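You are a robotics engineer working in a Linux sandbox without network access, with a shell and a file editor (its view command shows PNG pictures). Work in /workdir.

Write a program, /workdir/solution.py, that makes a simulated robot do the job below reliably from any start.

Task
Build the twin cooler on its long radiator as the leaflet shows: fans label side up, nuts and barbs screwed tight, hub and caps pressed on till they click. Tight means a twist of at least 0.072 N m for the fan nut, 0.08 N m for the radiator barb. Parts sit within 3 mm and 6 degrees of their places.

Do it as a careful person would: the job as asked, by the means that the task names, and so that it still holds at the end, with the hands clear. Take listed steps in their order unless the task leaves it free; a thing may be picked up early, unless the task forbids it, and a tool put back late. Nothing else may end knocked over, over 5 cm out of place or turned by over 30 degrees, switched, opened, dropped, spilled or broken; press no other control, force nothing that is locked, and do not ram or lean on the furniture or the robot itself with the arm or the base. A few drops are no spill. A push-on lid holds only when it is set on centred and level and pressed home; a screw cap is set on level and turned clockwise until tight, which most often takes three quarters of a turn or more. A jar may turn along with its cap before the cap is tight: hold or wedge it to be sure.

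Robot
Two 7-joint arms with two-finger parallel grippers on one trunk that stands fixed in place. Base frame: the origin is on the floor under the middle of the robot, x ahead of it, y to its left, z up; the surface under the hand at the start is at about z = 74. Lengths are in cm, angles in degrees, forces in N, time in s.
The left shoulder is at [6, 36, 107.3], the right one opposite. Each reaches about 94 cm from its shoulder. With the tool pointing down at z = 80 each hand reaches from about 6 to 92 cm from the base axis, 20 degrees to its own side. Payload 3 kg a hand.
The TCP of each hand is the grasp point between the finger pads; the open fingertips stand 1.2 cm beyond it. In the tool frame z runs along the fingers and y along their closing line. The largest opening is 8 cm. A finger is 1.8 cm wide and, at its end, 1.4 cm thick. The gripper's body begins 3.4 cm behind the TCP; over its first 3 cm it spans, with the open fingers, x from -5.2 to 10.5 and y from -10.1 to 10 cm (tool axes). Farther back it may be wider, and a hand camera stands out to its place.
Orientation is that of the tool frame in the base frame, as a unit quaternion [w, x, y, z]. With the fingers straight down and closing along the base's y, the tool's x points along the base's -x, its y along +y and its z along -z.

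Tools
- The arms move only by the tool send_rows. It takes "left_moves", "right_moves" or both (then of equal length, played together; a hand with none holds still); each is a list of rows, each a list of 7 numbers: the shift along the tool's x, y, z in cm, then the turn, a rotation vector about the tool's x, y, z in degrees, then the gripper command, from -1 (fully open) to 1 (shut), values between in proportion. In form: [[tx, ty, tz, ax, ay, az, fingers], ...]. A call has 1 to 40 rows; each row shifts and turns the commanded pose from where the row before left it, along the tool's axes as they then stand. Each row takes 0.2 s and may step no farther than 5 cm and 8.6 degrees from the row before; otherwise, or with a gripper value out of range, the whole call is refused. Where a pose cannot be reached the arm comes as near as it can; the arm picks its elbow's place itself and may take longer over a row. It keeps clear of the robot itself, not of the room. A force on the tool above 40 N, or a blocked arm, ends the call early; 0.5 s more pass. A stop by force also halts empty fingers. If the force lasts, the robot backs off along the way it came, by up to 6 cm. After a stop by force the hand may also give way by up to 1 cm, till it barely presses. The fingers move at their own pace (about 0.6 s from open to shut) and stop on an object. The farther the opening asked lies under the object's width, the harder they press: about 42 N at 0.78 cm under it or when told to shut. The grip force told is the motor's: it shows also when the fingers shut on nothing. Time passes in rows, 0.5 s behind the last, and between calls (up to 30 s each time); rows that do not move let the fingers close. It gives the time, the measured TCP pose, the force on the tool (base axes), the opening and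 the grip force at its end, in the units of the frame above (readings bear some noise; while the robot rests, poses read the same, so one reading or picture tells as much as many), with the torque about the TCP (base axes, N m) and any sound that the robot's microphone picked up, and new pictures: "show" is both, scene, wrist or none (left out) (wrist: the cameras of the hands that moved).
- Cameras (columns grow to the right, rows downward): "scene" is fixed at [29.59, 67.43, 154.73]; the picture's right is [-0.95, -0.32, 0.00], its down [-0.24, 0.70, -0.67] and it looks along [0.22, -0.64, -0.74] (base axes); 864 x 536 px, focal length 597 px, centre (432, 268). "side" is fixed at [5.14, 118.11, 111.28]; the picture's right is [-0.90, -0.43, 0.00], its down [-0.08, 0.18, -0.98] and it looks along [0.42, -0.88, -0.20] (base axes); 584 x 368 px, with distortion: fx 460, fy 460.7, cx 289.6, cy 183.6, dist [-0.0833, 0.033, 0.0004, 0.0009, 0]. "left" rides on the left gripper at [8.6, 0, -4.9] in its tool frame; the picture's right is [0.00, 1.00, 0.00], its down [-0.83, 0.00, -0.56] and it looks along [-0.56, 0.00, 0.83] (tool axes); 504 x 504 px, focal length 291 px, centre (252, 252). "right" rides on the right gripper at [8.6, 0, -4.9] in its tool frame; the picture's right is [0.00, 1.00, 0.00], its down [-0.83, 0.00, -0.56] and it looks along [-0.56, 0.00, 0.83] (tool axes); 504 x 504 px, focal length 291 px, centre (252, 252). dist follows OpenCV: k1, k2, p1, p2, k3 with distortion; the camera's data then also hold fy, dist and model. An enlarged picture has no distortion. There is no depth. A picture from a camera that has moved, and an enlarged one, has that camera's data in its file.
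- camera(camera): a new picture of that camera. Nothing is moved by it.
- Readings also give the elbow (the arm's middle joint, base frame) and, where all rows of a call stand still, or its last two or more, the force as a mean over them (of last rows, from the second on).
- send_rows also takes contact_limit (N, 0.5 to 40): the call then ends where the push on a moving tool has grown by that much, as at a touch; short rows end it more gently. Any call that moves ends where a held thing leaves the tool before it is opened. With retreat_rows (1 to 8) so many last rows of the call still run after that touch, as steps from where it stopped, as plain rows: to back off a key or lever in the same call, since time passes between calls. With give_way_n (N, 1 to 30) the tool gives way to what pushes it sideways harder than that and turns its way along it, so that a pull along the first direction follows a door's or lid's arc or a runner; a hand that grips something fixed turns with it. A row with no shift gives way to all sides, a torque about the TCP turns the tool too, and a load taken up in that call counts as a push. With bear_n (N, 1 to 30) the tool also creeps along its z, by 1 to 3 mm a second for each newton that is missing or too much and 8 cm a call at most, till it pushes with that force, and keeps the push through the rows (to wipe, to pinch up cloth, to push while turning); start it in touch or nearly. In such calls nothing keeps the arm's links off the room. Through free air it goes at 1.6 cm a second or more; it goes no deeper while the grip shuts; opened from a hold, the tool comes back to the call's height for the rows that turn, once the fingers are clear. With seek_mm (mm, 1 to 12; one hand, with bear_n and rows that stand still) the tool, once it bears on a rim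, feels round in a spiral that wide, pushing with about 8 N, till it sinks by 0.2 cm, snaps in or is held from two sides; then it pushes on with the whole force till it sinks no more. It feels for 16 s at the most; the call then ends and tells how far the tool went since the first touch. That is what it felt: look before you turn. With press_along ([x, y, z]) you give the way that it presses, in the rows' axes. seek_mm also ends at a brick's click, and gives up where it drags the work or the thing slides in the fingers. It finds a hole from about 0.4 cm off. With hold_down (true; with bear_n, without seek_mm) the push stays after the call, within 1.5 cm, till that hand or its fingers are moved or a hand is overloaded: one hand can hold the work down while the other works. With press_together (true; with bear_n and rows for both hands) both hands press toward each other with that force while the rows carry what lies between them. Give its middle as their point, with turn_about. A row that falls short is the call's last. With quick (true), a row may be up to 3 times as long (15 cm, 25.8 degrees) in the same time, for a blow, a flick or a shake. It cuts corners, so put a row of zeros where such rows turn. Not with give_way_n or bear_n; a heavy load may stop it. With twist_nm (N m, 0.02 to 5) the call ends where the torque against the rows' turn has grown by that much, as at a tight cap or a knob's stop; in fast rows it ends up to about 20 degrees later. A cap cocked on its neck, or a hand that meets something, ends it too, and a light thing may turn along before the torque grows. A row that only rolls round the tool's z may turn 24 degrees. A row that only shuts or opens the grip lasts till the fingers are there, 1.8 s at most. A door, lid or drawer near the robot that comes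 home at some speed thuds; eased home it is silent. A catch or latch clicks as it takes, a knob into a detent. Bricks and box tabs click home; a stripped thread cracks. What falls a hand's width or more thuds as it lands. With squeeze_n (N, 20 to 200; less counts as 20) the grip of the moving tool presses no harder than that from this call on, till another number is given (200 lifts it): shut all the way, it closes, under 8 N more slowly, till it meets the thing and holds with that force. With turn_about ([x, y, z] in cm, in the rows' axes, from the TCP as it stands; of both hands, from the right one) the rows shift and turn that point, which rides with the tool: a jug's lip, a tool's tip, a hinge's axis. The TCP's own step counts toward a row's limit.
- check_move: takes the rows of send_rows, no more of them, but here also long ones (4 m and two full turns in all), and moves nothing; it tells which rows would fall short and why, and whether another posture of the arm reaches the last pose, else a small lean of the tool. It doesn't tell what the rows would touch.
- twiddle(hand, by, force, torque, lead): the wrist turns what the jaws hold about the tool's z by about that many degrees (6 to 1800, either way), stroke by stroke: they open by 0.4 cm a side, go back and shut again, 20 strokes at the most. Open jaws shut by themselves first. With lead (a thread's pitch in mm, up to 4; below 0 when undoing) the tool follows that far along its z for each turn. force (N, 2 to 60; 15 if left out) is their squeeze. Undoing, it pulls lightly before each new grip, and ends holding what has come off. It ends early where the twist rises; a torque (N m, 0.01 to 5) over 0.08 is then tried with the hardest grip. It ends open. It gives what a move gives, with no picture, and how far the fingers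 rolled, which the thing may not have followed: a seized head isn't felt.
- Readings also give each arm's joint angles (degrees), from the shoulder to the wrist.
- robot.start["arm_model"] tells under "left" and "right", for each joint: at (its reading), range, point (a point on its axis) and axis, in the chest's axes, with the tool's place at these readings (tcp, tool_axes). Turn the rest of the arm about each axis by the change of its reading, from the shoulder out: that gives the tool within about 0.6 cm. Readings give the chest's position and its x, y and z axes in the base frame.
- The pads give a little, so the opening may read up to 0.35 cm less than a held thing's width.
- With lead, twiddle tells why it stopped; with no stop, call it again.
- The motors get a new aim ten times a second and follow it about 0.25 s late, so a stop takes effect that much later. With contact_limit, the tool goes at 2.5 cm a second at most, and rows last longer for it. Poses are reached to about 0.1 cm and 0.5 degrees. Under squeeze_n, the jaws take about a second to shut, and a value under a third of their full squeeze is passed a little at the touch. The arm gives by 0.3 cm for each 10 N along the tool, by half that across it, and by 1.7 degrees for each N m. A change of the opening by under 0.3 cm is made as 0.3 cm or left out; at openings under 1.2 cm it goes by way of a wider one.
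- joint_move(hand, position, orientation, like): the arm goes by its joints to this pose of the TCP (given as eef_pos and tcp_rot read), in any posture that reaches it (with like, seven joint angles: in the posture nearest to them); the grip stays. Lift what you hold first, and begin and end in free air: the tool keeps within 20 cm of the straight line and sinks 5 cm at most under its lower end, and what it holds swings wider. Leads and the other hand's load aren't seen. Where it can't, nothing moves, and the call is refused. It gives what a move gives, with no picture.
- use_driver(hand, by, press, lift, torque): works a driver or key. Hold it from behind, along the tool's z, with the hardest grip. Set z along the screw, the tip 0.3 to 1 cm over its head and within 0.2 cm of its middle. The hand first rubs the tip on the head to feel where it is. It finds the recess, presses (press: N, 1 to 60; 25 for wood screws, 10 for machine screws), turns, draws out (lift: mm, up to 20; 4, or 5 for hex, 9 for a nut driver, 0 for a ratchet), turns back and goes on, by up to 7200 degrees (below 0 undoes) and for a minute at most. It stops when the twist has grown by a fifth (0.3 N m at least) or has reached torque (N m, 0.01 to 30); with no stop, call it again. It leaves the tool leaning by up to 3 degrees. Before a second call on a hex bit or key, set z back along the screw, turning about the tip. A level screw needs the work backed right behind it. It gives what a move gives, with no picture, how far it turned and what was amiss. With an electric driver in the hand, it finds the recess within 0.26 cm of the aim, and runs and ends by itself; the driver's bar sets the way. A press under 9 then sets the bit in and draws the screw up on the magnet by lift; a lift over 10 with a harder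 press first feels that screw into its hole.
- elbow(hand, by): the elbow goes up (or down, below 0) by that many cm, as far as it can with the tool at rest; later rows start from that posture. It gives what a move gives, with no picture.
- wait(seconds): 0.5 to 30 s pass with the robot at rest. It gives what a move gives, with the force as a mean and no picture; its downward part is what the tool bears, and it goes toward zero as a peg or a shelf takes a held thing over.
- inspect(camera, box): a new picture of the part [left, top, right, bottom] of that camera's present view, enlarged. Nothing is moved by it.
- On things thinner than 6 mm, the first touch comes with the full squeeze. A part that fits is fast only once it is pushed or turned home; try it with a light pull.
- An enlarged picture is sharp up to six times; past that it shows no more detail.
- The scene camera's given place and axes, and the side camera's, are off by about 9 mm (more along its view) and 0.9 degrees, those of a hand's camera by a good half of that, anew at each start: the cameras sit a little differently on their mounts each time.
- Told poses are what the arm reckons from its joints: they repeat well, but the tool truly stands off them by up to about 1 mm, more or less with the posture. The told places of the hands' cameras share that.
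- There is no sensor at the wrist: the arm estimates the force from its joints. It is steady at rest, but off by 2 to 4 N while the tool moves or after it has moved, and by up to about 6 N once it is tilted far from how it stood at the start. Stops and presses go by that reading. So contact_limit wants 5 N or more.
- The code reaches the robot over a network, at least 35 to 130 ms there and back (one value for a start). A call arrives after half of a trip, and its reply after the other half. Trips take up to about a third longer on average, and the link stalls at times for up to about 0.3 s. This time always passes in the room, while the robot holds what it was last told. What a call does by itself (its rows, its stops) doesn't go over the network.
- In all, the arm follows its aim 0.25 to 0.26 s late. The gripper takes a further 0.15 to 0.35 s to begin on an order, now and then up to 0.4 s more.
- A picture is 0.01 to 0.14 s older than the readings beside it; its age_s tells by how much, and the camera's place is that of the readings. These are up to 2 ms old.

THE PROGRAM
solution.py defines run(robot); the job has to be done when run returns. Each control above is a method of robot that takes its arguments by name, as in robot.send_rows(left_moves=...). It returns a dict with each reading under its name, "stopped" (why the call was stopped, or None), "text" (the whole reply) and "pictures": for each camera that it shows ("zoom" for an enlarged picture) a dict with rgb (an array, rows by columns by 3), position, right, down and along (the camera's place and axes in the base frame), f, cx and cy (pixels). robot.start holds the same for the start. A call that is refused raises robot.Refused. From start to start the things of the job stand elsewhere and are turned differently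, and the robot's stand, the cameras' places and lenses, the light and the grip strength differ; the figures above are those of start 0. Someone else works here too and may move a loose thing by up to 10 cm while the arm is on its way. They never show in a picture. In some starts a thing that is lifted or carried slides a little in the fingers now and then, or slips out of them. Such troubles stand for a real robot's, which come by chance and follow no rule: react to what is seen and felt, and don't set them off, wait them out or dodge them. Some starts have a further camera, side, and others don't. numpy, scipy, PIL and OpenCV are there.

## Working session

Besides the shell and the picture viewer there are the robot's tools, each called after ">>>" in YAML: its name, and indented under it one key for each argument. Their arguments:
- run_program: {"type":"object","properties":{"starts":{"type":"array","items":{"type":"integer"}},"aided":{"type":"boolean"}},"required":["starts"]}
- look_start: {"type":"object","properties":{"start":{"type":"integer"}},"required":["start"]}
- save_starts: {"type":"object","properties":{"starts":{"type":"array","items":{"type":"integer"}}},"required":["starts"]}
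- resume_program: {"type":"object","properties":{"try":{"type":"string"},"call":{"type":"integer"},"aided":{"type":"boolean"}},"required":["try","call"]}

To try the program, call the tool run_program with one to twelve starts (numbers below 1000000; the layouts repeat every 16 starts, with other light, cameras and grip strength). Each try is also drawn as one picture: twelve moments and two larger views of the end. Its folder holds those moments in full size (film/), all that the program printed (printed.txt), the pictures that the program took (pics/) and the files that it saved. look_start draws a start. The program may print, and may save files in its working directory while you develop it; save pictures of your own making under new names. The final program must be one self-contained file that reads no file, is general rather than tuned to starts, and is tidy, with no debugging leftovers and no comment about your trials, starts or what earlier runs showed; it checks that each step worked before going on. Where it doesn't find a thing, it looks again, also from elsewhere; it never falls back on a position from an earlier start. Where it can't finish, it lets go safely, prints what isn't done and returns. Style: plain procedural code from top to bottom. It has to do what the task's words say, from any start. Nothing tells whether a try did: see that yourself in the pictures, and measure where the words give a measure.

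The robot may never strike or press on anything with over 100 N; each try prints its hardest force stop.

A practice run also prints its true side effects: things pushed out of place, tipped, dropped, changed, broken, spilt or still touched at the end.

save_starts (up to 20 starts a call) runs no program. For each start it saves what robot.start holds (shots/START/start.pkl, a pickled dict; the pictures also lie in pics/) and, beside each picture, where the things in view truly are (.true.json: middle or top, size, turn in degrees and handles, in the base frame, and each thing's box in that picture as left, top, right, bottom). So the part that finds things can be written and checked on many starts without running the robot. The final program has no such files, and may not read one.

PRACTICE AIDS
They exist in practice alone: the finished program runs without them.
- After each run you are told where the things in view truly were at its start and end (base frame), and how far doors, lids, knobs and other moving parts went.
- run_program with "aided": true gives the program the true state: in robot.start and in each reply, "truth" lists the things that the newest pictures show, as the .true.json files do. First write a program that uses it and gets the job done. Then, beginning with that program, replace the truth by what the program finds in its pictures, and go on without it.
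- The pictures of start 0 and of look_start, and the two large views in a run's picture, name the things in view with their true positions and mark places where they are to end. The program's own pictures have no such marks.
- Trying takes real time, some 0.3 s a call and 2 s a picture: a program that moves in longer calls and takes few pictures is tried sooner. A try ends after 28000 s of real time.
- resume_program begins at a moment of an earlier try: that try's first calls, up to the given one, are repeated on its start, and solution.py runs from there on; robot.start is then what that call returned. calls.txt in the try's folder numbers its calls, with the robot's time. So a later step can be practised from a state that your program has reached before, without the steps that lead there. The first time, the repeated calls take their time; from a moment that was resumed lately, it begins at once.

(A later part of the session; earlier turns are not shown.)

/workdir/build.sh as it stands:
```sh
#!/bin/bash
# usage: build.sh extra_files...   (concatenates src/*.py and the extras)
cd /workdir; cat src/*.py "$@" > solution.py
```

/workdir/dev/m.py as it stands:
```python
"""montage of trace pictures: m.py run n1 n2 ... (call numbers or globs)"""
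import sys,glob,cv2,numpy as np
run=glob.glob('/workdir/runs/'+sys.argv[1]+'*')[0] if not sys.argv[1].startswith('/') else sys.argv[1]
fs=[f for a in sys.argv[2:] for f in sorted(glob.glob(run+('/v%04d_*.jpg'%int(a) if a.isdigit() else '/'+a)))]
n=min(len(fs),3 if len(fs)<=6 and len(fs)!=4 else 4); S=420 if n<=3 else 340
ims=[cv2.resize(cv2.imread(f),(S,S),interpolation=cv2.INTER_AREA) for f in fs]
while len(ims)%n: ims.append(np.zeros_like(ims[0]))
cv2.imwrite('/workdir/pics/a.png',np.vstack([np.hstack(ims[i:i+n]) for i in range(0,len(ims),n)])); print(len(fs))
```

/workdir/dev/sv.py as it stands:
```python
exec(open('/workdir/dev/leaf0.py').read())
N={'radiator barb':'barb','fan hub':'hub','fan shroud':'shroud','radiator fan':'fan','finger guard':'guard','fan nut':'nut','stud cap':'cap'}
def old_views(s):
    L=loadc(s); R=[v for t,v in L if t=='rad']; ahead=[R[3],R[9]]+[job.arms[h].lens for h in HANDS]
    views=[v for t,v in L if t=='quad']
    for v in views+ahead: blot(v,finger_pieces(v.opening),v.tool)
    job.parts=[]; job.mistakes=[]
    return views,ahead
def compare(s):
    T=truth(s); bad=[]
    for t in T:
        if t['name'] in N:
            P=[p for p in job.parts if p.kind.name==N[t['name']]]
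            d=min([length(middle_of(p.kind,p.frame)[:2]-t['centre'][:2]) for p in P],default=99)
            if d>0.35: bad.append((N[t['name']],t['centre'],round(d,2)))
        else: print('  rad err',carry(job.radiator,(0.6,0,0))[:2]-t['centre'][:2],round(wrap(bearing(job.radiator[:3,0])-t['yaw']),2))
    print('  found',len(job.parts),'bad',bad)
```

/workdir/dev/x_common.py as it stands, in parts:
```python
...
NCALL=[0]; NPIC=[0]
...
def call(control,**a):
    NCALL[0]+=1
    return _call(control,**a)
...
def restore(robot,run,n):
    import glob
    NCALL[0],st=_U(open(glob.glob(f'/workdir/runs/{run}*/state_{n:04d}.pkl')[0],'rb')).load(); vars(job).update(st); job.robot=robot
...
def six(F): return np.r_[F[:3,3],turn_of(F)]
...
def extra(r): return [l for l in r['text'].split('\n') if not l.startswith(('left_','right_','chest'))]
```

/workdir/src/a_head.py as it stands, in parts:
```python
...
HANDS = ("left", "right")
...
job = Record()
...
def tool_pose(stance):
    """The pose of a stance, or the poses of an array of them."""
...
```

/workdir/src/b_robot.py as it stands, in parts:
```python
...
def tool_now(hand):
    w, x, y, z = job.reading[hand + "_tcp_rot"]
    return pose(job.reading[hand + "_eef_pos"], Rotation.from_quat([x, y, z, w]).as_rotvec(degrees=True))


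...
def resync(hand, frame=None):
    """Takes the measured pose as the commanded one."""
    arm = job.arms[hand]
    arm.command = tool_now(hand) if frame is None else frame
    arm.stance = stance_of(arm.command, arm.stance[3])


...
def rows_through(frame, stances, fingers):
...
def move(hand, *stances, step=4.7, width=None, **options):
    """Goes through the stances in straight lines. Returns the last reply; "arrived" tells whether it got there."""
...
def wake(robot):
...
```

>>> run_program:
  starts: [4,6,10]

```text
start 4: the program ran to its end; ended at 1781 s after 1451 calls; force stops 0; side effects: none; picture: runs/016_start4/film.png
truly, at the start (base frame, cm): long radiator middle [64.9, -8.5, 77.7], turned -90.0 degrees; fan shroud middle [49.4, -2.0, 74.5], turned -82.0 degrees; radiator fan middle [63.8, 17.8, 75.2], turned -84.0 degrees; finger guard middle [47.7, 15.0, 74.7], turned -3.0 degrees; fan shroud middle [51.3, -16.6, 74.5], turned -90.0 degrees; radiator fan middle [72.4, -33.7, 75.2], turned -178.0 degrees; finger guard middle [56.6, -33.2, 74.7], turned -81.0 degrees; radiator barb middle [88.5, -42.5, 75.0], turned 132.0 degrees; radiator barb middle [82.1, -41.1, 75.0], turned 162.0 degrees; fan hub middle [67.7, 33.2, 74.8], turned -85.0 degrees; fan nut middle [58.4, 32.8, 74.8], turned 14.0 degrees; fan nut middle [53.0, 23.8, 74.8], turned 9.0 degrees; fan nut middle [75.7, 29.0, 74.8], turned -1.0 degrees; fan nut middle [75.9, 8.2, 74.8], turned -151.0 degrees; stud cap middle [66.0, -49.4, 74.6], turned -65.0 degrees; stud cap middle [75.3, -17.8, 74.6], turned 109.0 degrees
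truly, at the end (base frame, cm): long radiator middle [64.9, -8.5, 77.7], turned -90.0 degrees; fan shroud middle [65.0, -1.9, 77.5], turned -90.0 degrees; radiator fan middle [65.0, -1.9, 79.2], turned -90.0 degrees; finger guard middle [64.9, -2.0, 81.2], turned -90.0 degrees; fan shroud middle [51.3, -16.6, 74.5], turned -90.0 degrees; radiator fan middle [72.4, -33.7, 75.2], turned -178.0 degrees; finger guard middle [56.6, -33.2, 74.7], turned -81.0 degrees; radiator barb middle [88.5, -42.5, 75.0], turned 132.0 degrees; radiator barb middle [82.1, -41.1, 75.0], turned 162.0 degrees; fan hub middle [64.9, 5.6, 78.0], turned 90.0 degrees; fan nut middle [60.2, 36.0, 74.8], turned 9.0 degrees; fan nut middle [45.8, 20.6, 74.8], turned -131.0 degrees; fan nut middle [71.9, 35.5, 74.8], turned -11.0 degrees; fan nut middle [70.0, 20.2, 74.8], turned -123.0 degrees; stud cap middle [66.0, -49.4, 74.6], turned -65.0 degrees; stud cap middle [75.3, -17.8, 74.6], turned 109.0 degrees
.041 20.192 75.931] 177.127
[1354] study nut 0.782 [70.041 20.192 75.931] 177.127
[1354] plan nut ['left', 'right'] left ('left', 'turn', np.int64(2), np.float64(7.47))
[1358] hover turn [  70.232   20.277   75.81  -144.858  -31.       0.   ] 0.553 [ 0.005 -0.051 -0.109 -4.493  0.123 -1.825]
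[1361] shut 1.61 1.8 [0.018 0.036 0.04 ]
[1363] grip nut 0.47 [ 0.014 -0.037  0.627 -0.371 -1.959 -0.177] 179.051
[1368] grip nut 0.485 [ 0.154 -0.015 -0.128 -0.457 -0.565 -0.214] 101.716
[1369] set [  69.846   18.94    75.696 -100.      47.       0.   ] False [-1.6, -0.1, -0.7] 101.602
[1379] ends 0.883 0.431
[1379] study nut 0.883 [70.085 20.349 74.752] 89.998
[1379] study nut 0.883 [70.085 20.349 74.752] 89.998
[1379] plan nut ['left', 'right'] left ('left', 'turn', np.int64(1), np.float64(3.77))
[1383] hover turn [ 69.8    18.705  75.465 -99.846  47.      0.   ] 0.83 [ 0.007  0.015 -0.017 -0.057 -0.002  4.18 ]
[1386] shut 1.61 1.8 [-0.028  0.01   0.021]
[1388] grip nut 0.818 [ 0.082  0.001 -0.039  0.088 -0.72   0.063] 89.277
[1393] grip nut 0.749 [-0.06  -0.007  0.032 -0.193 -1.861  0.443] 9.105
[1394] set [  70.076   20.452   75.82  -100.     -31.       0.255] False [-0.4, 0.7, 0.9] 9.107
[1404] ends 0.769 0.658
[1404] study nut 0.769 [70.168 20.275 75.942] 177.498
[1404] study nut 0.769 [70.168 20.275 75.942] 177.498
[1404] plan nut ['left', 'right'] left ('left', 'turn', np.int64(2), np.float64(7.44))
[1408] hover turn [  70.332   20.34    75.826 -152.554  -31.       0.   ] 0.352 [ 0.066 -0.078 -0.09  -4.838  0.352  0.011]
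[1411] shut 1.65 1.8 [-0.023 -0.009  0.039]
[1413] grip nut 0.501 [ 0.019 -0.013  0.577 -3.009 -0.601  1.2  ] 179.475
[1418] grip nut 0.48 [ 0.142 -0.003 -0.12  -0.024  0.774 -0.085] 101.586
[1419] set [  69.789   18.965   75.566 -100.      47.       0.   ] False [-0.5, -0.2, -0.7] 101.725
[1429] ends 0.654 0.363
[1429] study nut 0.654 [70.115 20.494 74.832] 89.952
[1429] study nut 0.654 [70.115 20.494 74.832] 89.952
[1429] plan nut ['left', 'right'] left ('left', 'turn', np.int64(1), np.float64(3.77))
[1433] hover turn [ 69.854  18.846  75.465 -98.995  47.      0.   ] 0.838 [ 0.044  0.004  0.021 -0.197 -0.04  46.188]
[1436] shut 1.61 1.8 [ 0.012 -0.034  0.076]
[1438] grip nut 0.811 [ 0.093  0.002 -0.044  0.131 -0.747 -0.013] 89.089
[1443] grip nut 0.814 [-0.046 -0.005  0.03  -0.118  0.456  0.047] 12.1
[1444] set [  70.068   20.416   75.894 -100.     -31.       0.329] False [-1.1, 1.3, 1.5] 11.664
[1446] SETBACK the nut could not be got ready

start 6: the program ran to its end; ended at 373 s after 405 calls; force stops 0; side effects: none; picture: runs/016_start6/film.png
truly, at the start (base frame, cm): long radiator middle [52.0, -4.5, 77.7], turned -90.0 degrees; fan shroud middle [37.2, 4.0, 74.5], turned -93.0 degrees; radiator fan middle [51.3, 19.5, 75.2], turned -90.0 degrees; finger guard middle [32.0, 19.2, 74.7], turned -3.0 degrees; fan shroud middle [33.5, -12.6, 74.5], turned -131.0 degrees; radiator fan middle [48.1, -29.0, 75.2], turned -89.0 degrees; finger guard middle [32.3, -29.5, 74.7], turned -180.0 degrees; radiator barb middle [68.7, -36.2, 75.0], turned -11.0 degrees; radiator barb middle [62.4, -26.8, 75.0], turned 117.0 degrees; fan hub middle [62.2, 14.1, 74.8], turned -171.0 degrees; fan nut middle [29.3, 35.9, 74.8], turned -99.0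 degrees; fan nut middle [33.9, 29.6, 74.8], turned 174.0 degrees; fan nut middle [44.3, 42.7, 74.8], turned -57.0 degrees; fan nut middle [51.3, 38.9, 74.8], turned 59.0 degrees; stud cap middle [59.3, -48.4, 74.6], turned 81.0 degrees; stud cap middle [37.0, -48.0, 74.6], turned 13.0 degrees
truly, at the end (base frame, cm): long radiator middle [52.0, -4.5, 77.7], turned -90.0 degrees; fan shroud middle [51.9, 2.1, 77.5], turned 90.0 degrees; radiator fan middle [52.0, 2.1, 79.2], turned -90.0 degrees; finger guard middle [51.9, 2.1, 81.2], turned 180.0 degrees; fan shroud middle [33.5, -12.6, 74.5], turned -131.0 degrees; radiator fan middle [48.1, -29.0, 75.2], turned -89.0 degrees; finger guard middle [32.3, -29.5, 74.7], turned -180.0 degrees; radiator barb middle [68.7, -36.2, 75.0], turned -11.0 degrees; radiator barb middle [62.4, -26.8, 75.0], turned 117.0 degrees; fan hub middle [52.0, 9.6, 78.0], turned 90.0 degrees; fan nut middle [29.3, 35.9, 74.8], turned -99.0 degrees; fan nut middle [30.0, 2.4, 74.8], turned -151.0 degrees; fan nut middle [44.3, 42.7, 74.8], turned -57.0 degrees; fan nut middle [51.3, 38.9, 74.8], turned 59.0 degrees; stud cap middle [59.3, -48.4, 74.6], turned 81.0 degrees; stud cap middle [37.0, -48.0, 74.6], turned 13.0 degrees
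orce on the tool changed by as much as was asked; the commanded pose now lies on the row's line, as far along as the tool got [-0.005 -0.015 -0.324  0.055 -0.053  0.255] [1.8, 0.6, 3.0] False
[292] slide -0.076 stopped in row 1 (right hand): the force on the tool changed by as muc tcp [51.96  1.98 82.34] F [1.8 0.6 3. ] w 2.67 []
[297] radiator 3 0.8 [-0.003 -0.015 -0.003 -0.138 -0.092 -0.182] 73.991
[298] fitted guard 0.555 [ 0.021 -0.043  0.018  0.018 -0.11  -0.125]
[298] checkpoint fit
[306] ends 0.806 0.737
[306] study nut 0.806 [33.79  29.572 75.986] 175.394
[306] study nut 0.806 [33.79  29.572 75.986] 175.394
[306] plan nut ['left', 'right'] right ('right', 'turn', np.int64(2), np.float64(7.6))
[310] hover turn [ 34.053  29.512  75.843 167.273 -31.      0.   ] 0.551 [ 0.013  0.007 -0.091 -0.792  3.498 -0.266]
[313] shut 1.68 1.8 [ 0.026  0.009 -0.02 ]
[315] grip nut 0.472 [ 0.094 -0.026  0.536  0.363  1.194  0.356] 177.783
[335] SETBACK there is no free way for the right hand
there is no free way for the right hand
[355] checkpoint fit
[357] not arrived right stopped in row 11 (right hand): the arm was blocked; the commanded pose is now the measured one [ -24.04    32.94    21.94   -19.855   -3.874 -157.389] [1.2, 0.2, -0.1] False
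[357] SETBACK the right hand was stopped on its way
[362] grip nut 0.457 [ 0.126  0.003 -0.109  0.322 -0.332  0.831] 100.403
[363] set [ 29.424   2.911  75.486 120.     47.     -1.2  ] False [1.7, -0.8, 2.8] 100.28
[365] checkpoint fit
[373] not arrived right stopped in row 4 (right hand): the arm was blocked; the commanded pose is now the measured one [12.712  0.009  3.671  0.435  9.183  0.185] [1.3, 1.7, 1.0] False
[373] SETBACK the right hand was stopped on its way
[374] checkpoint fit
[382] not arrived right stopped in row 4 (right hand): the arm was blocked; the commanded pose is now the measured one [12.394 -0.101  3.452  0.399  9.072  0.412] [0.5, 2.2, 0.8] False
[382] SETBACK the right hand was stopped on its way
[383] checkpoint fit
[391] not arrived right stopped in row 5 (right hand): the arm was blocked; the commanded pose is now the measured one [9.279 0.129 2.587 0.227 6.958 0.036] [-0.5, 0.4, 1.6] False
[391] SETBACK the right hand was stopped on its way
[392] checkpoint fit
[400] not arrived right stopped in row 5 (right hand): the arm was blocked; the commanded pose is now the measured one [ 9.276 -0.051  2.597 -0.036  7.07   0.227] [2.4, 0.5, -0.3] False
[400] SETBACK the right hand was stopped on its way

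start 10: the program ran to its end; ended at 941 s after 852 calls; force stops 0; side effects: fan nut is still touched; picture: runs/016_start10/film.png
truly, at the start (base frame, cm): long radiator middle [57.3, -3.3, 77.7], turned -95.0 degrees; fan shroud middle [38.5, 2.8, 74.5], turned -86.0 degrees; radiator fan middle [59.4, 22.0, 75.2], turned 32.0 degrees; finger guard middle [37.6, 19.8, 74.7], turned 165.0 degrees; fan shroud middle [37.4, -12.6, 74.5], turned -81.0 degrees; radiator fan middle [59.2, -28.7, 75.2], turned -113.0 degrees; finger guard middle [37.8, -27.6, 74.7], turned -89.0 degrees; radiator barb middle [70.8, -31.1, 75.0], turned -173.0 degrees; radiator barb middle [73.0, -41.2, 75.0], turned 92.0 degrees; fan hub middle [43.4, 38.7, 74.8], turned 87.0 degrees; fan nut middle [32.1, 35.9, 74.8], turned -96.0 degrees; fan nut middle [47.8, 25.4, 74.8], turned 45.0 degrees; fan nut middle [35.3, 31.0, 74.8], turned -85.0 degrees; fan nut middle [61.9, 33.5, 75.2], turned 41.0 degrees; stud cap middle [41.6, -47.6, 74.6], turned -137.0 degrees; stud cap middle [53.9, -45.0, 74.6], turned 113.0 degrees
truly, at the end (base frame, cm): long radiator middle [57.4, -3.3, 77.7], turned -95.0 degrees; fan shroud middle [58.0, 3.3, 77.5], turned 175.0 degrees; radiator fan middle [58.0, 3.3, 79.2], turned -5.0 degrees; finger guard middle [58.0, 3.3, 81.2], turned 85.0 degrees; fan shroud middle [37.4, -12.6, 74.5], turned -81.0 degrees; radiator fan middle [59.2, -28.7, 75.2], turned -113.0 degrees; finger guard middle [37.8, -27.6, 74.7], turned -89.0 degrees; radiator barb middle [70.8, -31.1, 75.0], turned -173.0 degrees; radiator barb middle [73.0, -41.2, 75.0], turned 92.0 degrees; fan hub middle [58.6, 10.8, 78.0], turned 85.0 degrees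; fan nut middle [32.1, 35.9, 74.8], turned -96.0 degrees; fan nut middle [25.9, -36.1, 108.9], turned -27.0 degrees; fan nut middle [30.6, 32.5, 74.8], turned 96.0 degrees; fan nut middle [61.9, 33.5, 75.2], turned 41.0 degrees; stud cap middle [41.6, -47.6, 74.6], turned -137.0 degrees; stud cap middle [53.9, -45.0, 74.6], turned 113.0 degrees
-30. ] 0.25 0.248 0.004
[695]   cand shroud [ 48.2 -46.8] 0.227 0.138 0.006
[695]   cand shroud [ 48.2 -23.6] 0.184 0.12 0.005
[695]   cand guard [ 38.  -27.4] 0.863 0.521 0.008
[695]   cand guard [30.6 32.2] 0.63 0.055 0.002
[695]   cand guard [38.8 26.4] 0.277 0.036 0.001
[695]   cand guard [ 59.4 -20.4] 0.156 0.123 0.002
[695]   cand cap [ 48.6 -35.2] 0.988 0.625 89.998
[695]   cand cap [ 61.  -42.4] 0.981 0.6 89.997
[695]   cand cap [ 54. -45.] 0.98 0.622 90.003
[695]   cand cap [ 41.6 -47.6] 0.951 0.588 90.001
[695]   cand nut [30.6 32.4] 0.995 0.82 89.998
[695]   cand nut [32.2 35.8] 0.995 0.756 179.999
[695]   cand nut [37.8 27.2] 0.988 0.758 90.007
[695]   cand nut [ 72.4 -20.2] 0.262 0.243 89.998
[695]   cand nut [ 74.2 -20.6] 0.161 0.231 90.0
[695]   cand nut [ 54.4 -33.8] 0.159 0.142 90.003
[695]   cand nut [ 60.  -19.6] 0.147 0.357 90.0
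[695]   cand barb [ 70.6 -30.6] 0.791 0.319 89.997
[695]   cand barb [ 72.8 -41.4] 0.752 0.353 90.012
[695]   cand barb [ 87.8 -23. ] 0.422 0.23 90.0
[695]   cand barb [ 29.2 -26. ] 0.341 0.081 90.004
[695]   cand barb [ 29.2 -18.6] 0.334 0.093 90.002
[702] ends 0.811 0.367
[702] study nut 0.811 [36.961 27.501 74.741] 90.068
[702] study nut 0.811 [36.961 27.501 74.741] 90.068
[702] plan nut ['left', 'right'] left ('left', 'turn', np.int64(1), np.float64(3.25))
[706] hover turn [ 38.561  27.026  75.464 -16.534  47.      0.   ] 0.767 [ 0.01   0.004  0.006 -0.23   0.009 -0.981]
[709] shut 1.6 1.8 [ 0.061 -0.012  0.076]
[711] grip nut 0.717 [ 0.051 -0.002 -0.104 -0.275 -0.816 -0.056] 89.266
[716] grip nut 0.717 [-0.094  0.003  0.042  0.307  0.452 -0.104] 11.809
[717] set [  36.46    22.176   75.844 -160.     -31.       0.256] False [-1.4, 2.4, -1.1] 11.798
[729] ends 0.751 0.646
[729] study nut 0.751 [36.33  22.066 75.904] 176.591
[729] study nut 0.751 [36.33  22.066 75.904] 176.591
[729] plan nut ['left', 'right'] right ('right', 'turn', np.int64(2), np.float64(7.42))
[733] hover turn [ 36.56   22.172  75.776 204.637 -31.      0.   ] 0.335 [ 0.047  0.062  0.165  0.835 -3.264  1.942]
[736] shut 1.61 1.8 [-0.022 -0.004 -0.053]
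[738] grip nut 0.558 [-0.121 -0.06   0.3    1.589 -5.252 -1.154] 179.006
[758] SETBACK there is no free way for the right hand
there is no free way for the right hand
[778] checkpoint fit
[793] SETBACK there is no free way for the right hand
there is no free way for the right hand
[813] checkpoint fit
[828] SETBACK there is no free way for the right hand
there is no free way for the right hand
```

```bash
cd /workdir; grep -v "cand" runs/016_start4/printed.txt | head -95 | cut -c1-200 | grep -v "not arrived" | awk '!seen[$0]++' | head -80; python3 dev/m.py 016_start4 1354 1358 1363 1379
```

```text
/workdir/runs/016_start4
[0] checkpoint fit
[64] radiator fits [0.38  0.586 0.584 0.818 0.626 1.077 1.078 0.506]
[64] leaflet 0.298 [83.954 -2.869 73.886  0.     0.    -6.   ] [84.044 -1.161 73.815  0.023  0.033 -4.293]
[64] corner 1.369 [ 38.023 -58.007  74.      0.      0.      0.   ]
[64] strip 0.642 [ 60.461 -45.038  73.983   0.098  -0.082  -0.036]
[64] strip 0.711 [60.54  28.062 73.906 -0.148 -0.022  0.016]
[74] ends 0.817 0.58
[74] study hub 0.817 [67.236 32.345 74.71 ] 90.037
[74] plan hub ['left', 'right'] left ('left', 'turn', np.int64(1), np.float64(3.55))
[78] hover turn [  68.159   33.933   75.519 -120.15   -31.       0.018] 0.834 [-0.05   0.021 -0.039 -0.11   0.022  0.019]
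[81] shut 4.34 4.4 [ 0.05  -0.041  0.022]
[83] grip hub 0.85 [ 0.029 -0.002  0.012 -0.495  0.239 -0.65 ] 89.822
[88] grip hub 0.931 [-0.01   0.004  0.021  0.427 -0.019  0.463] 12.111
[89] set [ 68.111  35.399  76.161 -80.     47.     -0.932] False [-0.9, -0.9, 1.1] 12.059
[99] ends 0.831 0.523
[99] study hub 0.831 [68.011 35.836 73.964] 0.084
[99] plan hub ['left', 'right'] left ('left', 'fit', 0, np.float64(-1.0))
[103] hover fit [68.011 35.838 75.664  9.626  0.017 -0.082] 0.862 [-0.013 -0.009 -0.067  0.022  0.009 -0.033]
[106] shut 1.54 1.6 [ 0.017  0.032 -0.006]
[108] grip hub 0.872 [ 0.007  0.002 -0.023 -0.021  0.028  0.04 ] 0.1
[112] grip hub 0.877 [ 0.028 -0.009 -0.015 -0.061  0.077  0.076] 0.138
[117] radiator 5 0.607 [-0.025 -0.027  0.116  0.03  -0.101  0.064] 74.002
[117] way left [  64.902    5.597   78.516 -179.768    0.054    0.016] 10
[119] grip hub 0.872 [ 0.002  0.005 -0.003  0.02   0.073 -0.178] 0.016
[123] radiator 4 0.48 [-0.018 -0.007 -0.046 -0.03   0.002 -0.068] 73.956
[124] lined [ 0.052 -0.024  0.016 -0.127  0.096 -0.189]
[124] checkpoint press
[125] set on 0.176 [ 0.002 -0.024] ['time: 125.2', "left joints allow a turn about the tool's z of: [80.0, -300.0]", "stopped in row 1 (left hand): the force on the tool changed by as much as was aske
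[126] pressed 0.046 [ 0.102 -0.064] ['time: 127.4', "left joints allow a turn about the tool's z of: [80.0, -300.0]", 'heard: snap', "stopped in row 6 (left hand): the force on the tool changed by as 
[127] grip hub 0.874 [-0.003  0.002 -0.007  0.221 -0.005 -0.057] 0.204
[127] after 0.053
[132] radiator 3 0.62 [ 0.019  0.076  0.032  0.039  0.105 -0.035] 73.989
[133] fitted hub 0.877 [-0.02   0.006  0.026  0.552 -0.02   0.07 ]
[133] checkpoint fit
[138] study shroud 0.823 [49.345 -2.005 73.978] 0.007
[138] plan shroud ['left', 'right'] right ('right', 'fit', 0, np.float64(-1.0))
[138] SETBACK there is no free way for the right hand
[139] checkpoint fit
[144] study shroud 0.714 [49.452 -1.939 73.909] 0.009
[144] plan shroud ['left', 'right'] left ('left', 'fit', 0, np.float64(-1.0))
[148] hover fit [50.205 -7.539 75.32   7.652 -0.004 -0.008] 0.623 [-0.018 -0.003 -0.01  -0.024 -0.044 -0.089]
[151] shut 0.21 0.25 [ 0.033  0.003 -0.051]
[155] grip shroud 0.69 [-0.044 -0.027  0.02   0.043 -0.242 -0.198] 0.298
[161] grip shroud 0.589 [-0.035  0.058  0.023  0.128  0.356 -0.047] 0.581
[166] radiator 5 0.488 [ 0.018 -0.003 -0.009 -0.208 -0.121  0.069] 73.979
[166] way left [64.954 -7.683 78.37   0.016  0.018 -0.035] 10
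[170] grip shroud 0.661 [ 0.04  -0.034 -0.027  0.137 -0.242 -0.015] 0.3
[175] radiator 5 0.537 [-0.011  0.007 -0.033  0.072  0.078 -0.008] 73.946
[176] lined [-0.032  0.069 -0.034 -0.245 -0.27  -0.186]
[177] slide -0.06  tcp [65.04 -7.73 78.26] F [-0.6  1.2  5.5] w 0.21 []
[182] radiator 3 0.511 [-0.011 -0.026 -0.009 -0.021  0.072  0.191] 73.937
[183] fitted shroud 0.79 [ 0.096 -0.043 -0.045 -0.086 -0.281 -0.284]
[183] checkpoint fit
[186] study fan 0.794 [63.856 17.817 73.938] 0.004
[186] plan fan ['left', 'right'] left ('left', 'fit', 0, np.float64(-1.0))
[190] hover fit [ 63.856  17.817  76.638 -83.715  -0.      0.004] 0.732 [ 0.013  0.008 -0.021 -0.089  0.012  0.04 ]
[193] shut 3.92 4.0 [-0.018  0.041  0.024]
[198] grip fan 0.522 [ 0.026 -0.007 -0.     0.081 -0.066 -0.201] 0.221
[205] grip fan 0.435 [-0.027  0.004 -0.073  0.13  -0.133 -0.063] 0.376
[210] radiator 5 0.56 [ 0.077  0.03   0.073  0.147 -0.296 -0.092] 74.01
[210] way left [ 64.937  -1.815  80.663 -90.12   -0.035  -0.109] 10
[215] grip fan 0.567 [ 0.021  0.01   0.054 -0.128 -0.013  0.154] 0.27
[220] radiator 5 0.572 [-0.035 -0.015  0.021 -0.273  0.031 -0.044] 74.031
[221] lined [-0.048 -0.029  0.07  -0.158  0.074  0.15 ]
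[222] slide -0.08  tcp [65.01 -1.85 80.63] F [-1.3  1.7  2.3] w 3.92 []
[227] radiator 3 0.632 [-0.021  0.007 -0.049  0.154  0.128 -0.034] 73.982
[228] fitted fan 0.766 [ 0.051 -0.027 -0.039 -0.162 -0.016 -0.114]
[228] checkpoint fit
[233] study guard 0.494 [47.67  15.028 74.002] 0.002
[233] plan guard ['left', 'right'] right ('right', 'fit', 0, np.float64(-1.0))
[237] hover fit [47.67  15.028 75.822 41.751  0.002  0.001] 0.512 [ 0.017 -0.026 -0.014  0.075  0.071 -0.091]
[240] shut 2.66 2.8 [ 0.022 -0.035 -0.028]
[246] grip guard 0.429 [ 0.035  0.008 -0.009 -0.002 -0.144  0.002] 0.04
[254] grip guard 0.461 [-0.003 -0.019 -0.004 -0.056  0.204 -0.245] 0.374
[259] radiator 5 0.333 [ 0.058 -0.11   0.15   0.184  0.012  0.12 ] 74.132
[259] way right [ 64.932  -1.857  82.293 -44.526   0.058  -0.189] 30
[265] grip guard 0.444 [ 0.019  0.016 -0.033 -0.027  0.008  0.1  ] 0.129
[270] radiator 5 0.605 [-0.02   0.073 -0.131  0.05   0.011 -0.293] 74.001
[271] lined [ 0.038 -0.013 -0.028  0.072  0.048  0.071]
6
```

View /workdir/pics/a.png

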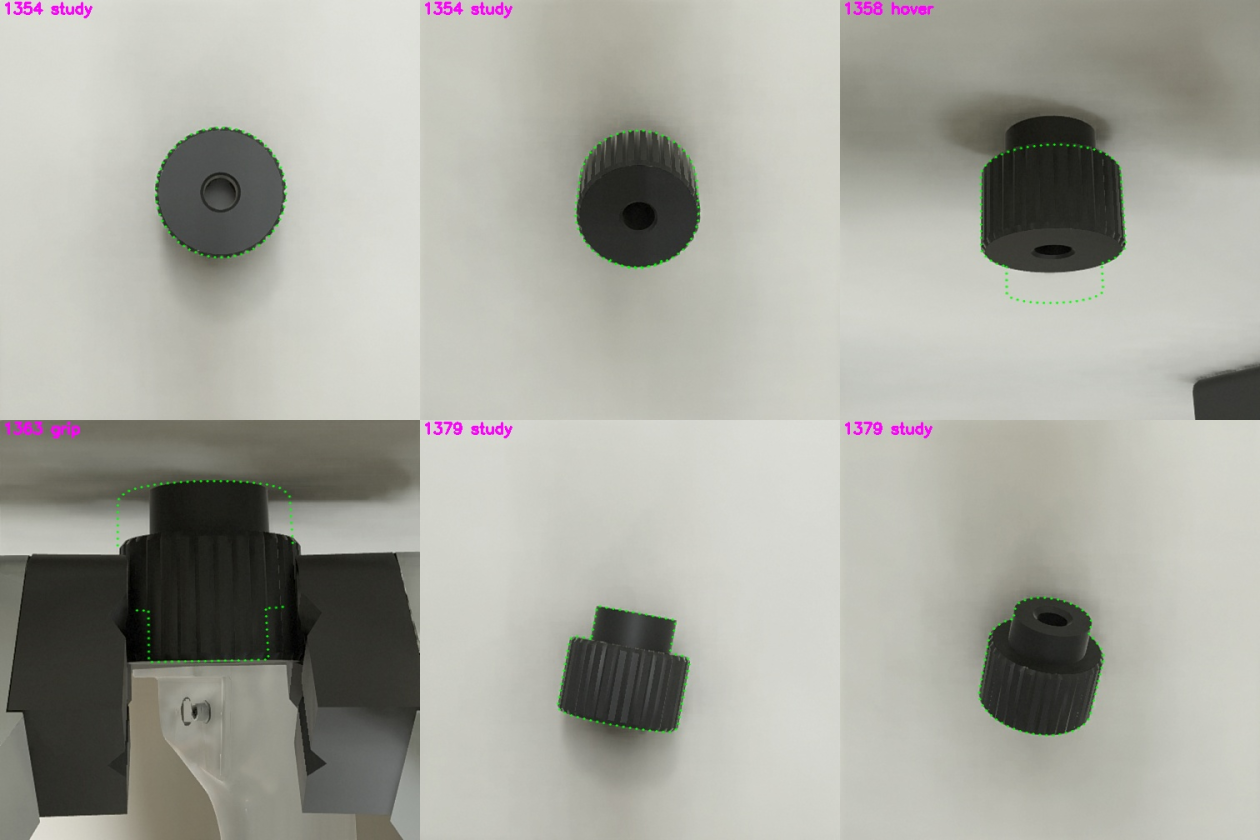

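```bash
cd /workdir && sed -n '313,376p' runs/016_start6/calls.txt | cut -c1-170 | awk 'NR<8 || NR>40'; ls runs/016_start6/film | head -20; grep -h "SETBACK" runs/016_start{4,6,10}/printed.txt | cut -c1-80 | head -30
```

```text
313 315.4 s send_rows
314 315.6 s camera
315 315.7 s inspect
316 316.9 s send_rows
317 317.7 s check_move
318 317.9 s check_move
319 318.1 s check_move
353 329.1 s check_move
354 329.4 s check_move
355 329.6 s check_move
356 330.5 s check_move
357 333.3 s send_rows
358 334.1 s send_rows
359 335.2 s check_move
360 338.1 s send_rows
361 341.6 s send_rows
362 341.8 s inspect
363 343.5 s send_rows
364 344.7 s send_rows
365 345.6 s send_rows
366 345.8 s check_move
367 350.0 s send_rows
368 350.2 s inspect
369 350.4 s inspect
370 350.6 s inspect
371 350.8 s inspect
372 351.0 s check_move
373 352.3 s send_rows
374 353.2 s send_rows
375 353.4 s check_move
376 354.6 s send_rows
00_0s.png
01_16s.png
02_59s.png
03_78s.png
04_96s.png
05_122s.png
06_147s.png
07_186s.png
08_223s.png
09_262s.png
10_325s.png
11_373s.png
[138] SETBACK there is no free way for the right hand
[454] SETBACK the nut could not be got ready
[642] SETBACK the nut could not be got ready
[843] SETBACK the nut could not be got ready
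[1044] SETBACK the nut could not be got ready
[1245] SETBACK the nut could not be got ready
[1446] SETBACK the nut could not be got ready
[335] SETBACK there is no free way for the right hand
[357] SETBACK the right hand was stopped on its way
[373] SETBACK the right hand was stopped on its way
[382] SETBACK the right hand was stopped on its way
[391] SETBACK the right hand was stopped on its way
[400] SETBACK the right hand was stopped on its way
[445] SETBACK the nut could not be got ready
[588] SETBACK the nut slipped out
[653] SETBACK the nut slipped out
[758] SETBACK there is no free way for the right hand
[793] SETBACK there is no free way for the right hand
[828] SETBACK there is no free way for the right hand
```

View /workdir/runs/016_start6/film.png

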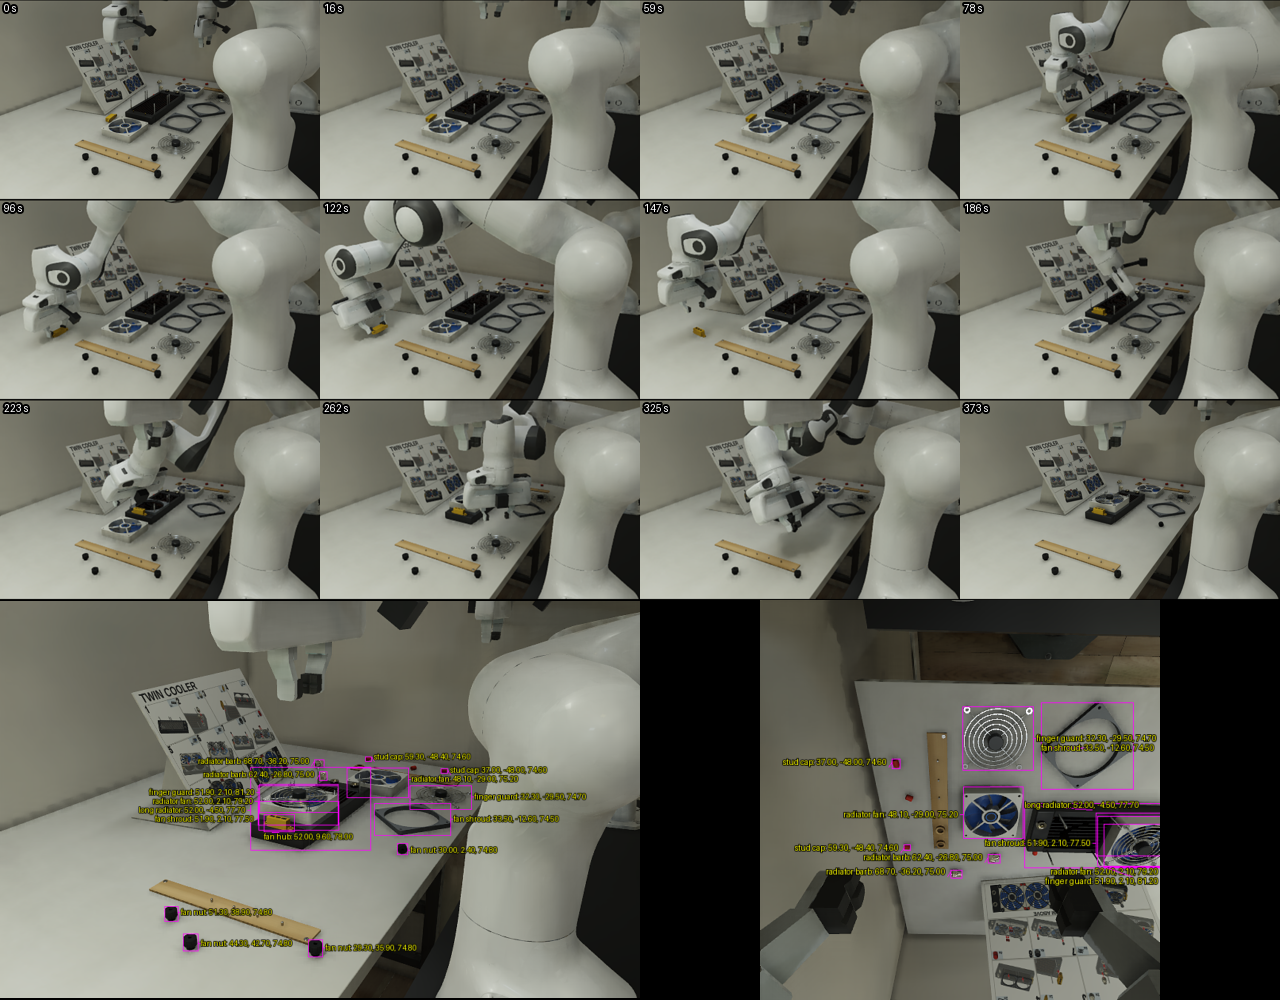

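```bash
cd /workdir && python3 - <<'EOF'
exec(open('/workdir/dev/rm.py').read())
for run in ('016_start6','016_start10','016_start4'):
  print(run)
  for f in sorted(glob.glob(f'/workdir/runs/{run}/state_*.pkl'))[1:]:
    restore(None,run,int(f[-8:-4])); R=job.reading
    if NCALL[0]<900: print(NCALL[0],*[f"{h[0]} {job.arms[h].stance[:5].round()} J{np.round(R[h+'_joint angles'])} E{np.round(R[h+'_elbow'])}" for h in HANDS if h=='right' or not job.arms[h].parked])
  print(six(job.corner), job.reading['left_joint angles'], job.reading['left_elbow'])
print(job.arms['right'].model.range.T,job.arms['left'].model.range.T)
EOF
```

```text
016_start6
149 l [  52.   10.   80. -180.   -0.] J[  22.   26.    7.  130.   -8.   24. -144.] E[ 25.  27. 132.] r [ 26. -36. 110.   0.   0.] J[  9. -72.  -6. 166.  -6.  87.   7.] E[-21. -41. 125.]
158 l [  52.   10.   81. -180.   -0.] J[  20.   24.    9.  131.   -8.   26. -145.] E[ 25.  28. 133.] r [ 26. -36. 110.   0.   0.] J[  9. -72.  -6. 166.  -6.  87.   7.] E[-21. -41. 125.]
202 r [ 52.  -4.  80. 180.   0.] J[   4.   33.   29.  123.  -30.   32. -125.] E[ 29. -30. 130.]
250 r [52.  2. 85. 90.  0.] J[ 20.  29.  20. 117. -16.  37. -40.] E[ 26. -26. 131.]
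298 r [ 52.   2.  85. -45.  -0.] J[ -9.  40.  51. 115. -44.  47. 113.] E[ 31. -34. 128.]
355 r [ 34.  30.  85. 167. -31.] J[ 18.  79.  70.  75. -41.  71. -89.] E[ 34. -19. 111.]
365 r [ 29.   3.  79. 120.  47.] J[ 23.  48.  50. 118. -65.  89.  -4.] E[ 28. -19. 124.]
374 r [ 57. -40. 108.  -0.  27.] J[-47.  16.  48. 100. -11.  96.   5.] E[ 20. -42. 136.]
383 r [ 58. -40. 108.  -0.  27.] J[-41.  16.  41.  99. -10.  96.   4.] E[ 20. -41. 136.]
392 r [ 61. -40. 108.   0.  25.] J[-38.  20.  40.  93. -12.  96.   5.] E[ 23. -42. 135.]
[ 22.98  -53.026  74.      0.      0.      0.   ] [-24.6, -68.4, 2.1, 164.6, 2.0, 83.6, -24.4] [-17.79, 24.71, 126.6]
016_start10
123 l [58. 11. 80. -5. -0.] J[ 60.  38. -34. 118.  36.  35.  -3.] E[ 22.  17. 128.] r [ 26. -36. 110.   0.   0.] J[  9. -73.  -6. 166.  -6.  87.   8.] E[-21. -41. 124.]
132 l [58. 11. 81. -5. -0.] J[ 61.  36. -34. 118.  34.  36.  -2.] E[ 22.  17. 129.] r [ 26. -36. 110.   0.   0.] J[  9. -73.  -6. 166.  -6.  87.   8.] E[-21. -41. 124.]
179 r [64.  3. 80. 85.  0.] J[ 22.  47.  14.  90. -14.  45. -42.] E[ 32. -23. 123.]
223 l [ 58.   3.  85. -95.   1.] J[ 60.  33. -28. 112.  23.  40. -78.] E[ 21.  18. 130.] r [ 26. -36. 110.   0.   0.] J[ -1. -72.   1. 165.   1.  87.  -1.] E[-22. -35. 125.]
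273 r [ 58.   3.  85. 130.  -0.] J[ -1.  45.  44. 101. -39.  51. -70.] E[ 33. -31. 126.]
446 r [ 36.  20.  85. 160. -31.] J[ -0.  70.  68.  98. -38.  60. -85.] E[ 37. -28. 115.]
589 r [ 35.  20.  85. 160.  47.] J[-49. -72. 113. 106.  24.  45. -95.] E[ -9.  -8. 114.]
654 r [ 45.  23.  85. 140.  47.] J[-71. -83. 109.  75.  29.  69. -87.] E[  3.  -3. 108.]
778 r [ 37.  22.  85. 205. -31.] J[ -96.  -61.  137.   69.   48.   95. -166.] E[ 15.  -6. 117.]
813 r [ 37.  22.  85. 205. -31.] J[ -96.  -61.  137.   68.   48.   95. -166.] E[ 15.  -6. 117.]
[ 28.121 -52.863  74.      0.      0.      0.   ] [118.9, 77.1, -153.0, 162.6, 26.2, 92.8, -53.3] [-4.8, 8.7, 121.5]
016_start4
124 l [  65.    6.   80. -180.   -0.] J[  16.   42.   13.  100.  -14.   39. -144.] E[ 32.  27. 125.] r [ 26. -36. 110.   0.   0.] J[  9. -73.  -6. 166.  -6.  87.   8.] E[-21. -41. 125.]
133 l [  65.    6.   82. -180.    0.] J[  14.   40.   14.  101.  -13.   41. -144.] E[ 31.  27. 126.] r [ 26. -36. 110.   0.   0.] J[  9. -73.  -6. 166.  -6.  87.   8.] E[-21. -41. 125.]
139 r [53. -0. 88. 23. 34.] J[29. 42.  8. 84.  2. 88. 12.] E[ 29. -22. 125.]
183 l [65. -8. 80.  0.  0.] J[ 20.  55.  22.  78. -23.  52.  48.] E[ 33.  23. 119.] r [ 26. -36. 110.   0.   0.] J[  9. -72.  -6. 165.  -6.  87.   8.] E[-21. -41. 125.]
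228 l [ 65.  -2.  84. -90.  -0.] J[  2.  51.  39.  88. -37.  54. -38.] E[ 34.  30. 122.] r [ 26. -36. 110.   0.   0.] J[  9. -72.  -6. 165.  -6.  87.   8.] E[-21. -41. 125.]
278 r [ 65.  -2.  85. -45.  -0.] J[33. 38. -3. 96.  2. 46. 74.] E[ 28. -22. 127.]
455 l [46. 18. 84. -9.  5.] J[-49.  29.  68. 143. -43.  40.  44.] E[ 23.  45. 134.] r [ 26. -36. 110.   0.   0.] J[  4. -73.  -3. 166.  -3.  87.   3.] E[-22. -38. 125.]
643 l [  70.   20.   85. -100.  -31.] J[-50.  76.  72.  98. -47.  56. -70.] E[ 32.  55. 112.] r [ 26. -36. 110.   0.   0.] J[  4. -73.  -3. 166.  -2.  87.   3.] E[-22. -38. 125.]
844 l [  70.   20.   85. -100.  -31.] J[-49.  76.  72.  98. -48.  56. -70.] E[ 32.  55. 112.] r [ 26. -36. 110.   0.   0.] J[  4. -73.  -2. 166.  -2.  87.   3.] E[-22. -38. 125.]
[ 38.023 -58.007  74.      0.      0.      0.   ] [-49.8, 77.2, 72.2, 97.9, -48.3, 56.5, -70.1] [32.3, 54.91, 111.89]
[[-164.  -99. -164.    6. -164.  -33. -209.]
 [ 164.   99.  164.  174.  164.  179.  119.]] [[-164.  -99. -164.    6. -164.  -33. -209.]
 [ 164.   99.  164.  174.  164.  179.  119.]]
```

```bash
cd /workdir && cat > dev/e1.py <<'EOF'
def st(tag,r,h='right'): print(tag,round(r['time'],1),(r['stopped'] or '')[:50],tool_now(h)[:3,3].round(1),'J',np.round(r[h+'_joint angles']),'E',np.round(r[h+'_elbow'],1),'F',r[h+'_ft_force'])
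def jm(h,stance,like):
    x,y,z,w=Rotation.from_matrix(tool_pose(stance)[:3,:3]).as_quat()
    r=call('joint_move',hand=h,position=list(map(float,stance[:3])),orientation=[w,x,y,z],like=like); job.arms[h].stance=np.array(stance,float); resync(h); return r
def run(robot):
    wake(robot); h='right'
    r=move('left',np.array([26,44,110,0,0,0.])); st('parkL',r,'left')
    r=move(h,np.array([45,-40,108,0,34,0.])); st('go',r)
    r=jm(h,[50,-40,108,0,30,0],[-60,10,60,110,-8,100,5]); st('jm',r); print(extra(r))
    print(call('check_move',right_moves=rows_through(job.arms[h].command,[np.array([70,-40,110,0,18,0.])],-1))['text'])
    for x in (54,58,62,66,70):
        r=move(h,np.array([x,-40,108,0,27,0.]),step=1.0); st(x,r)
        if r['stopped']: break
    r=call('elbow',hand=h,by=10); st('elbow',r); print(extra(r))
    r=move(h,np.array([45,-40,108,0,34,0.])); st('go',r)
    for s in ([50,10,95,0,0,0],[50,10,95,150,0,0],[50,-35,95,150,0,0],[50,-35,95,-90,0,0],[50,10,95,-60,-30,0],[50,-35,95,0,0,0]):
        r=move(h,np.array(s,float)); st(s,r)
    r=call('elbow',hand=h,by=10); st('elbow',r); print(extra(r))
    r=jm(h,[50,-35,95,0,0,0],[0,0,0,130,0,50,0]); st('jm',r)
    r=jm(h,[50,10,95,150,0,0],[45,30,0,100,0,50,-105]); st('jm',r); print(extra(r))
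EOF
./build.sh dev/x_common.py dev/e1.py
```

```text
(no output)
```

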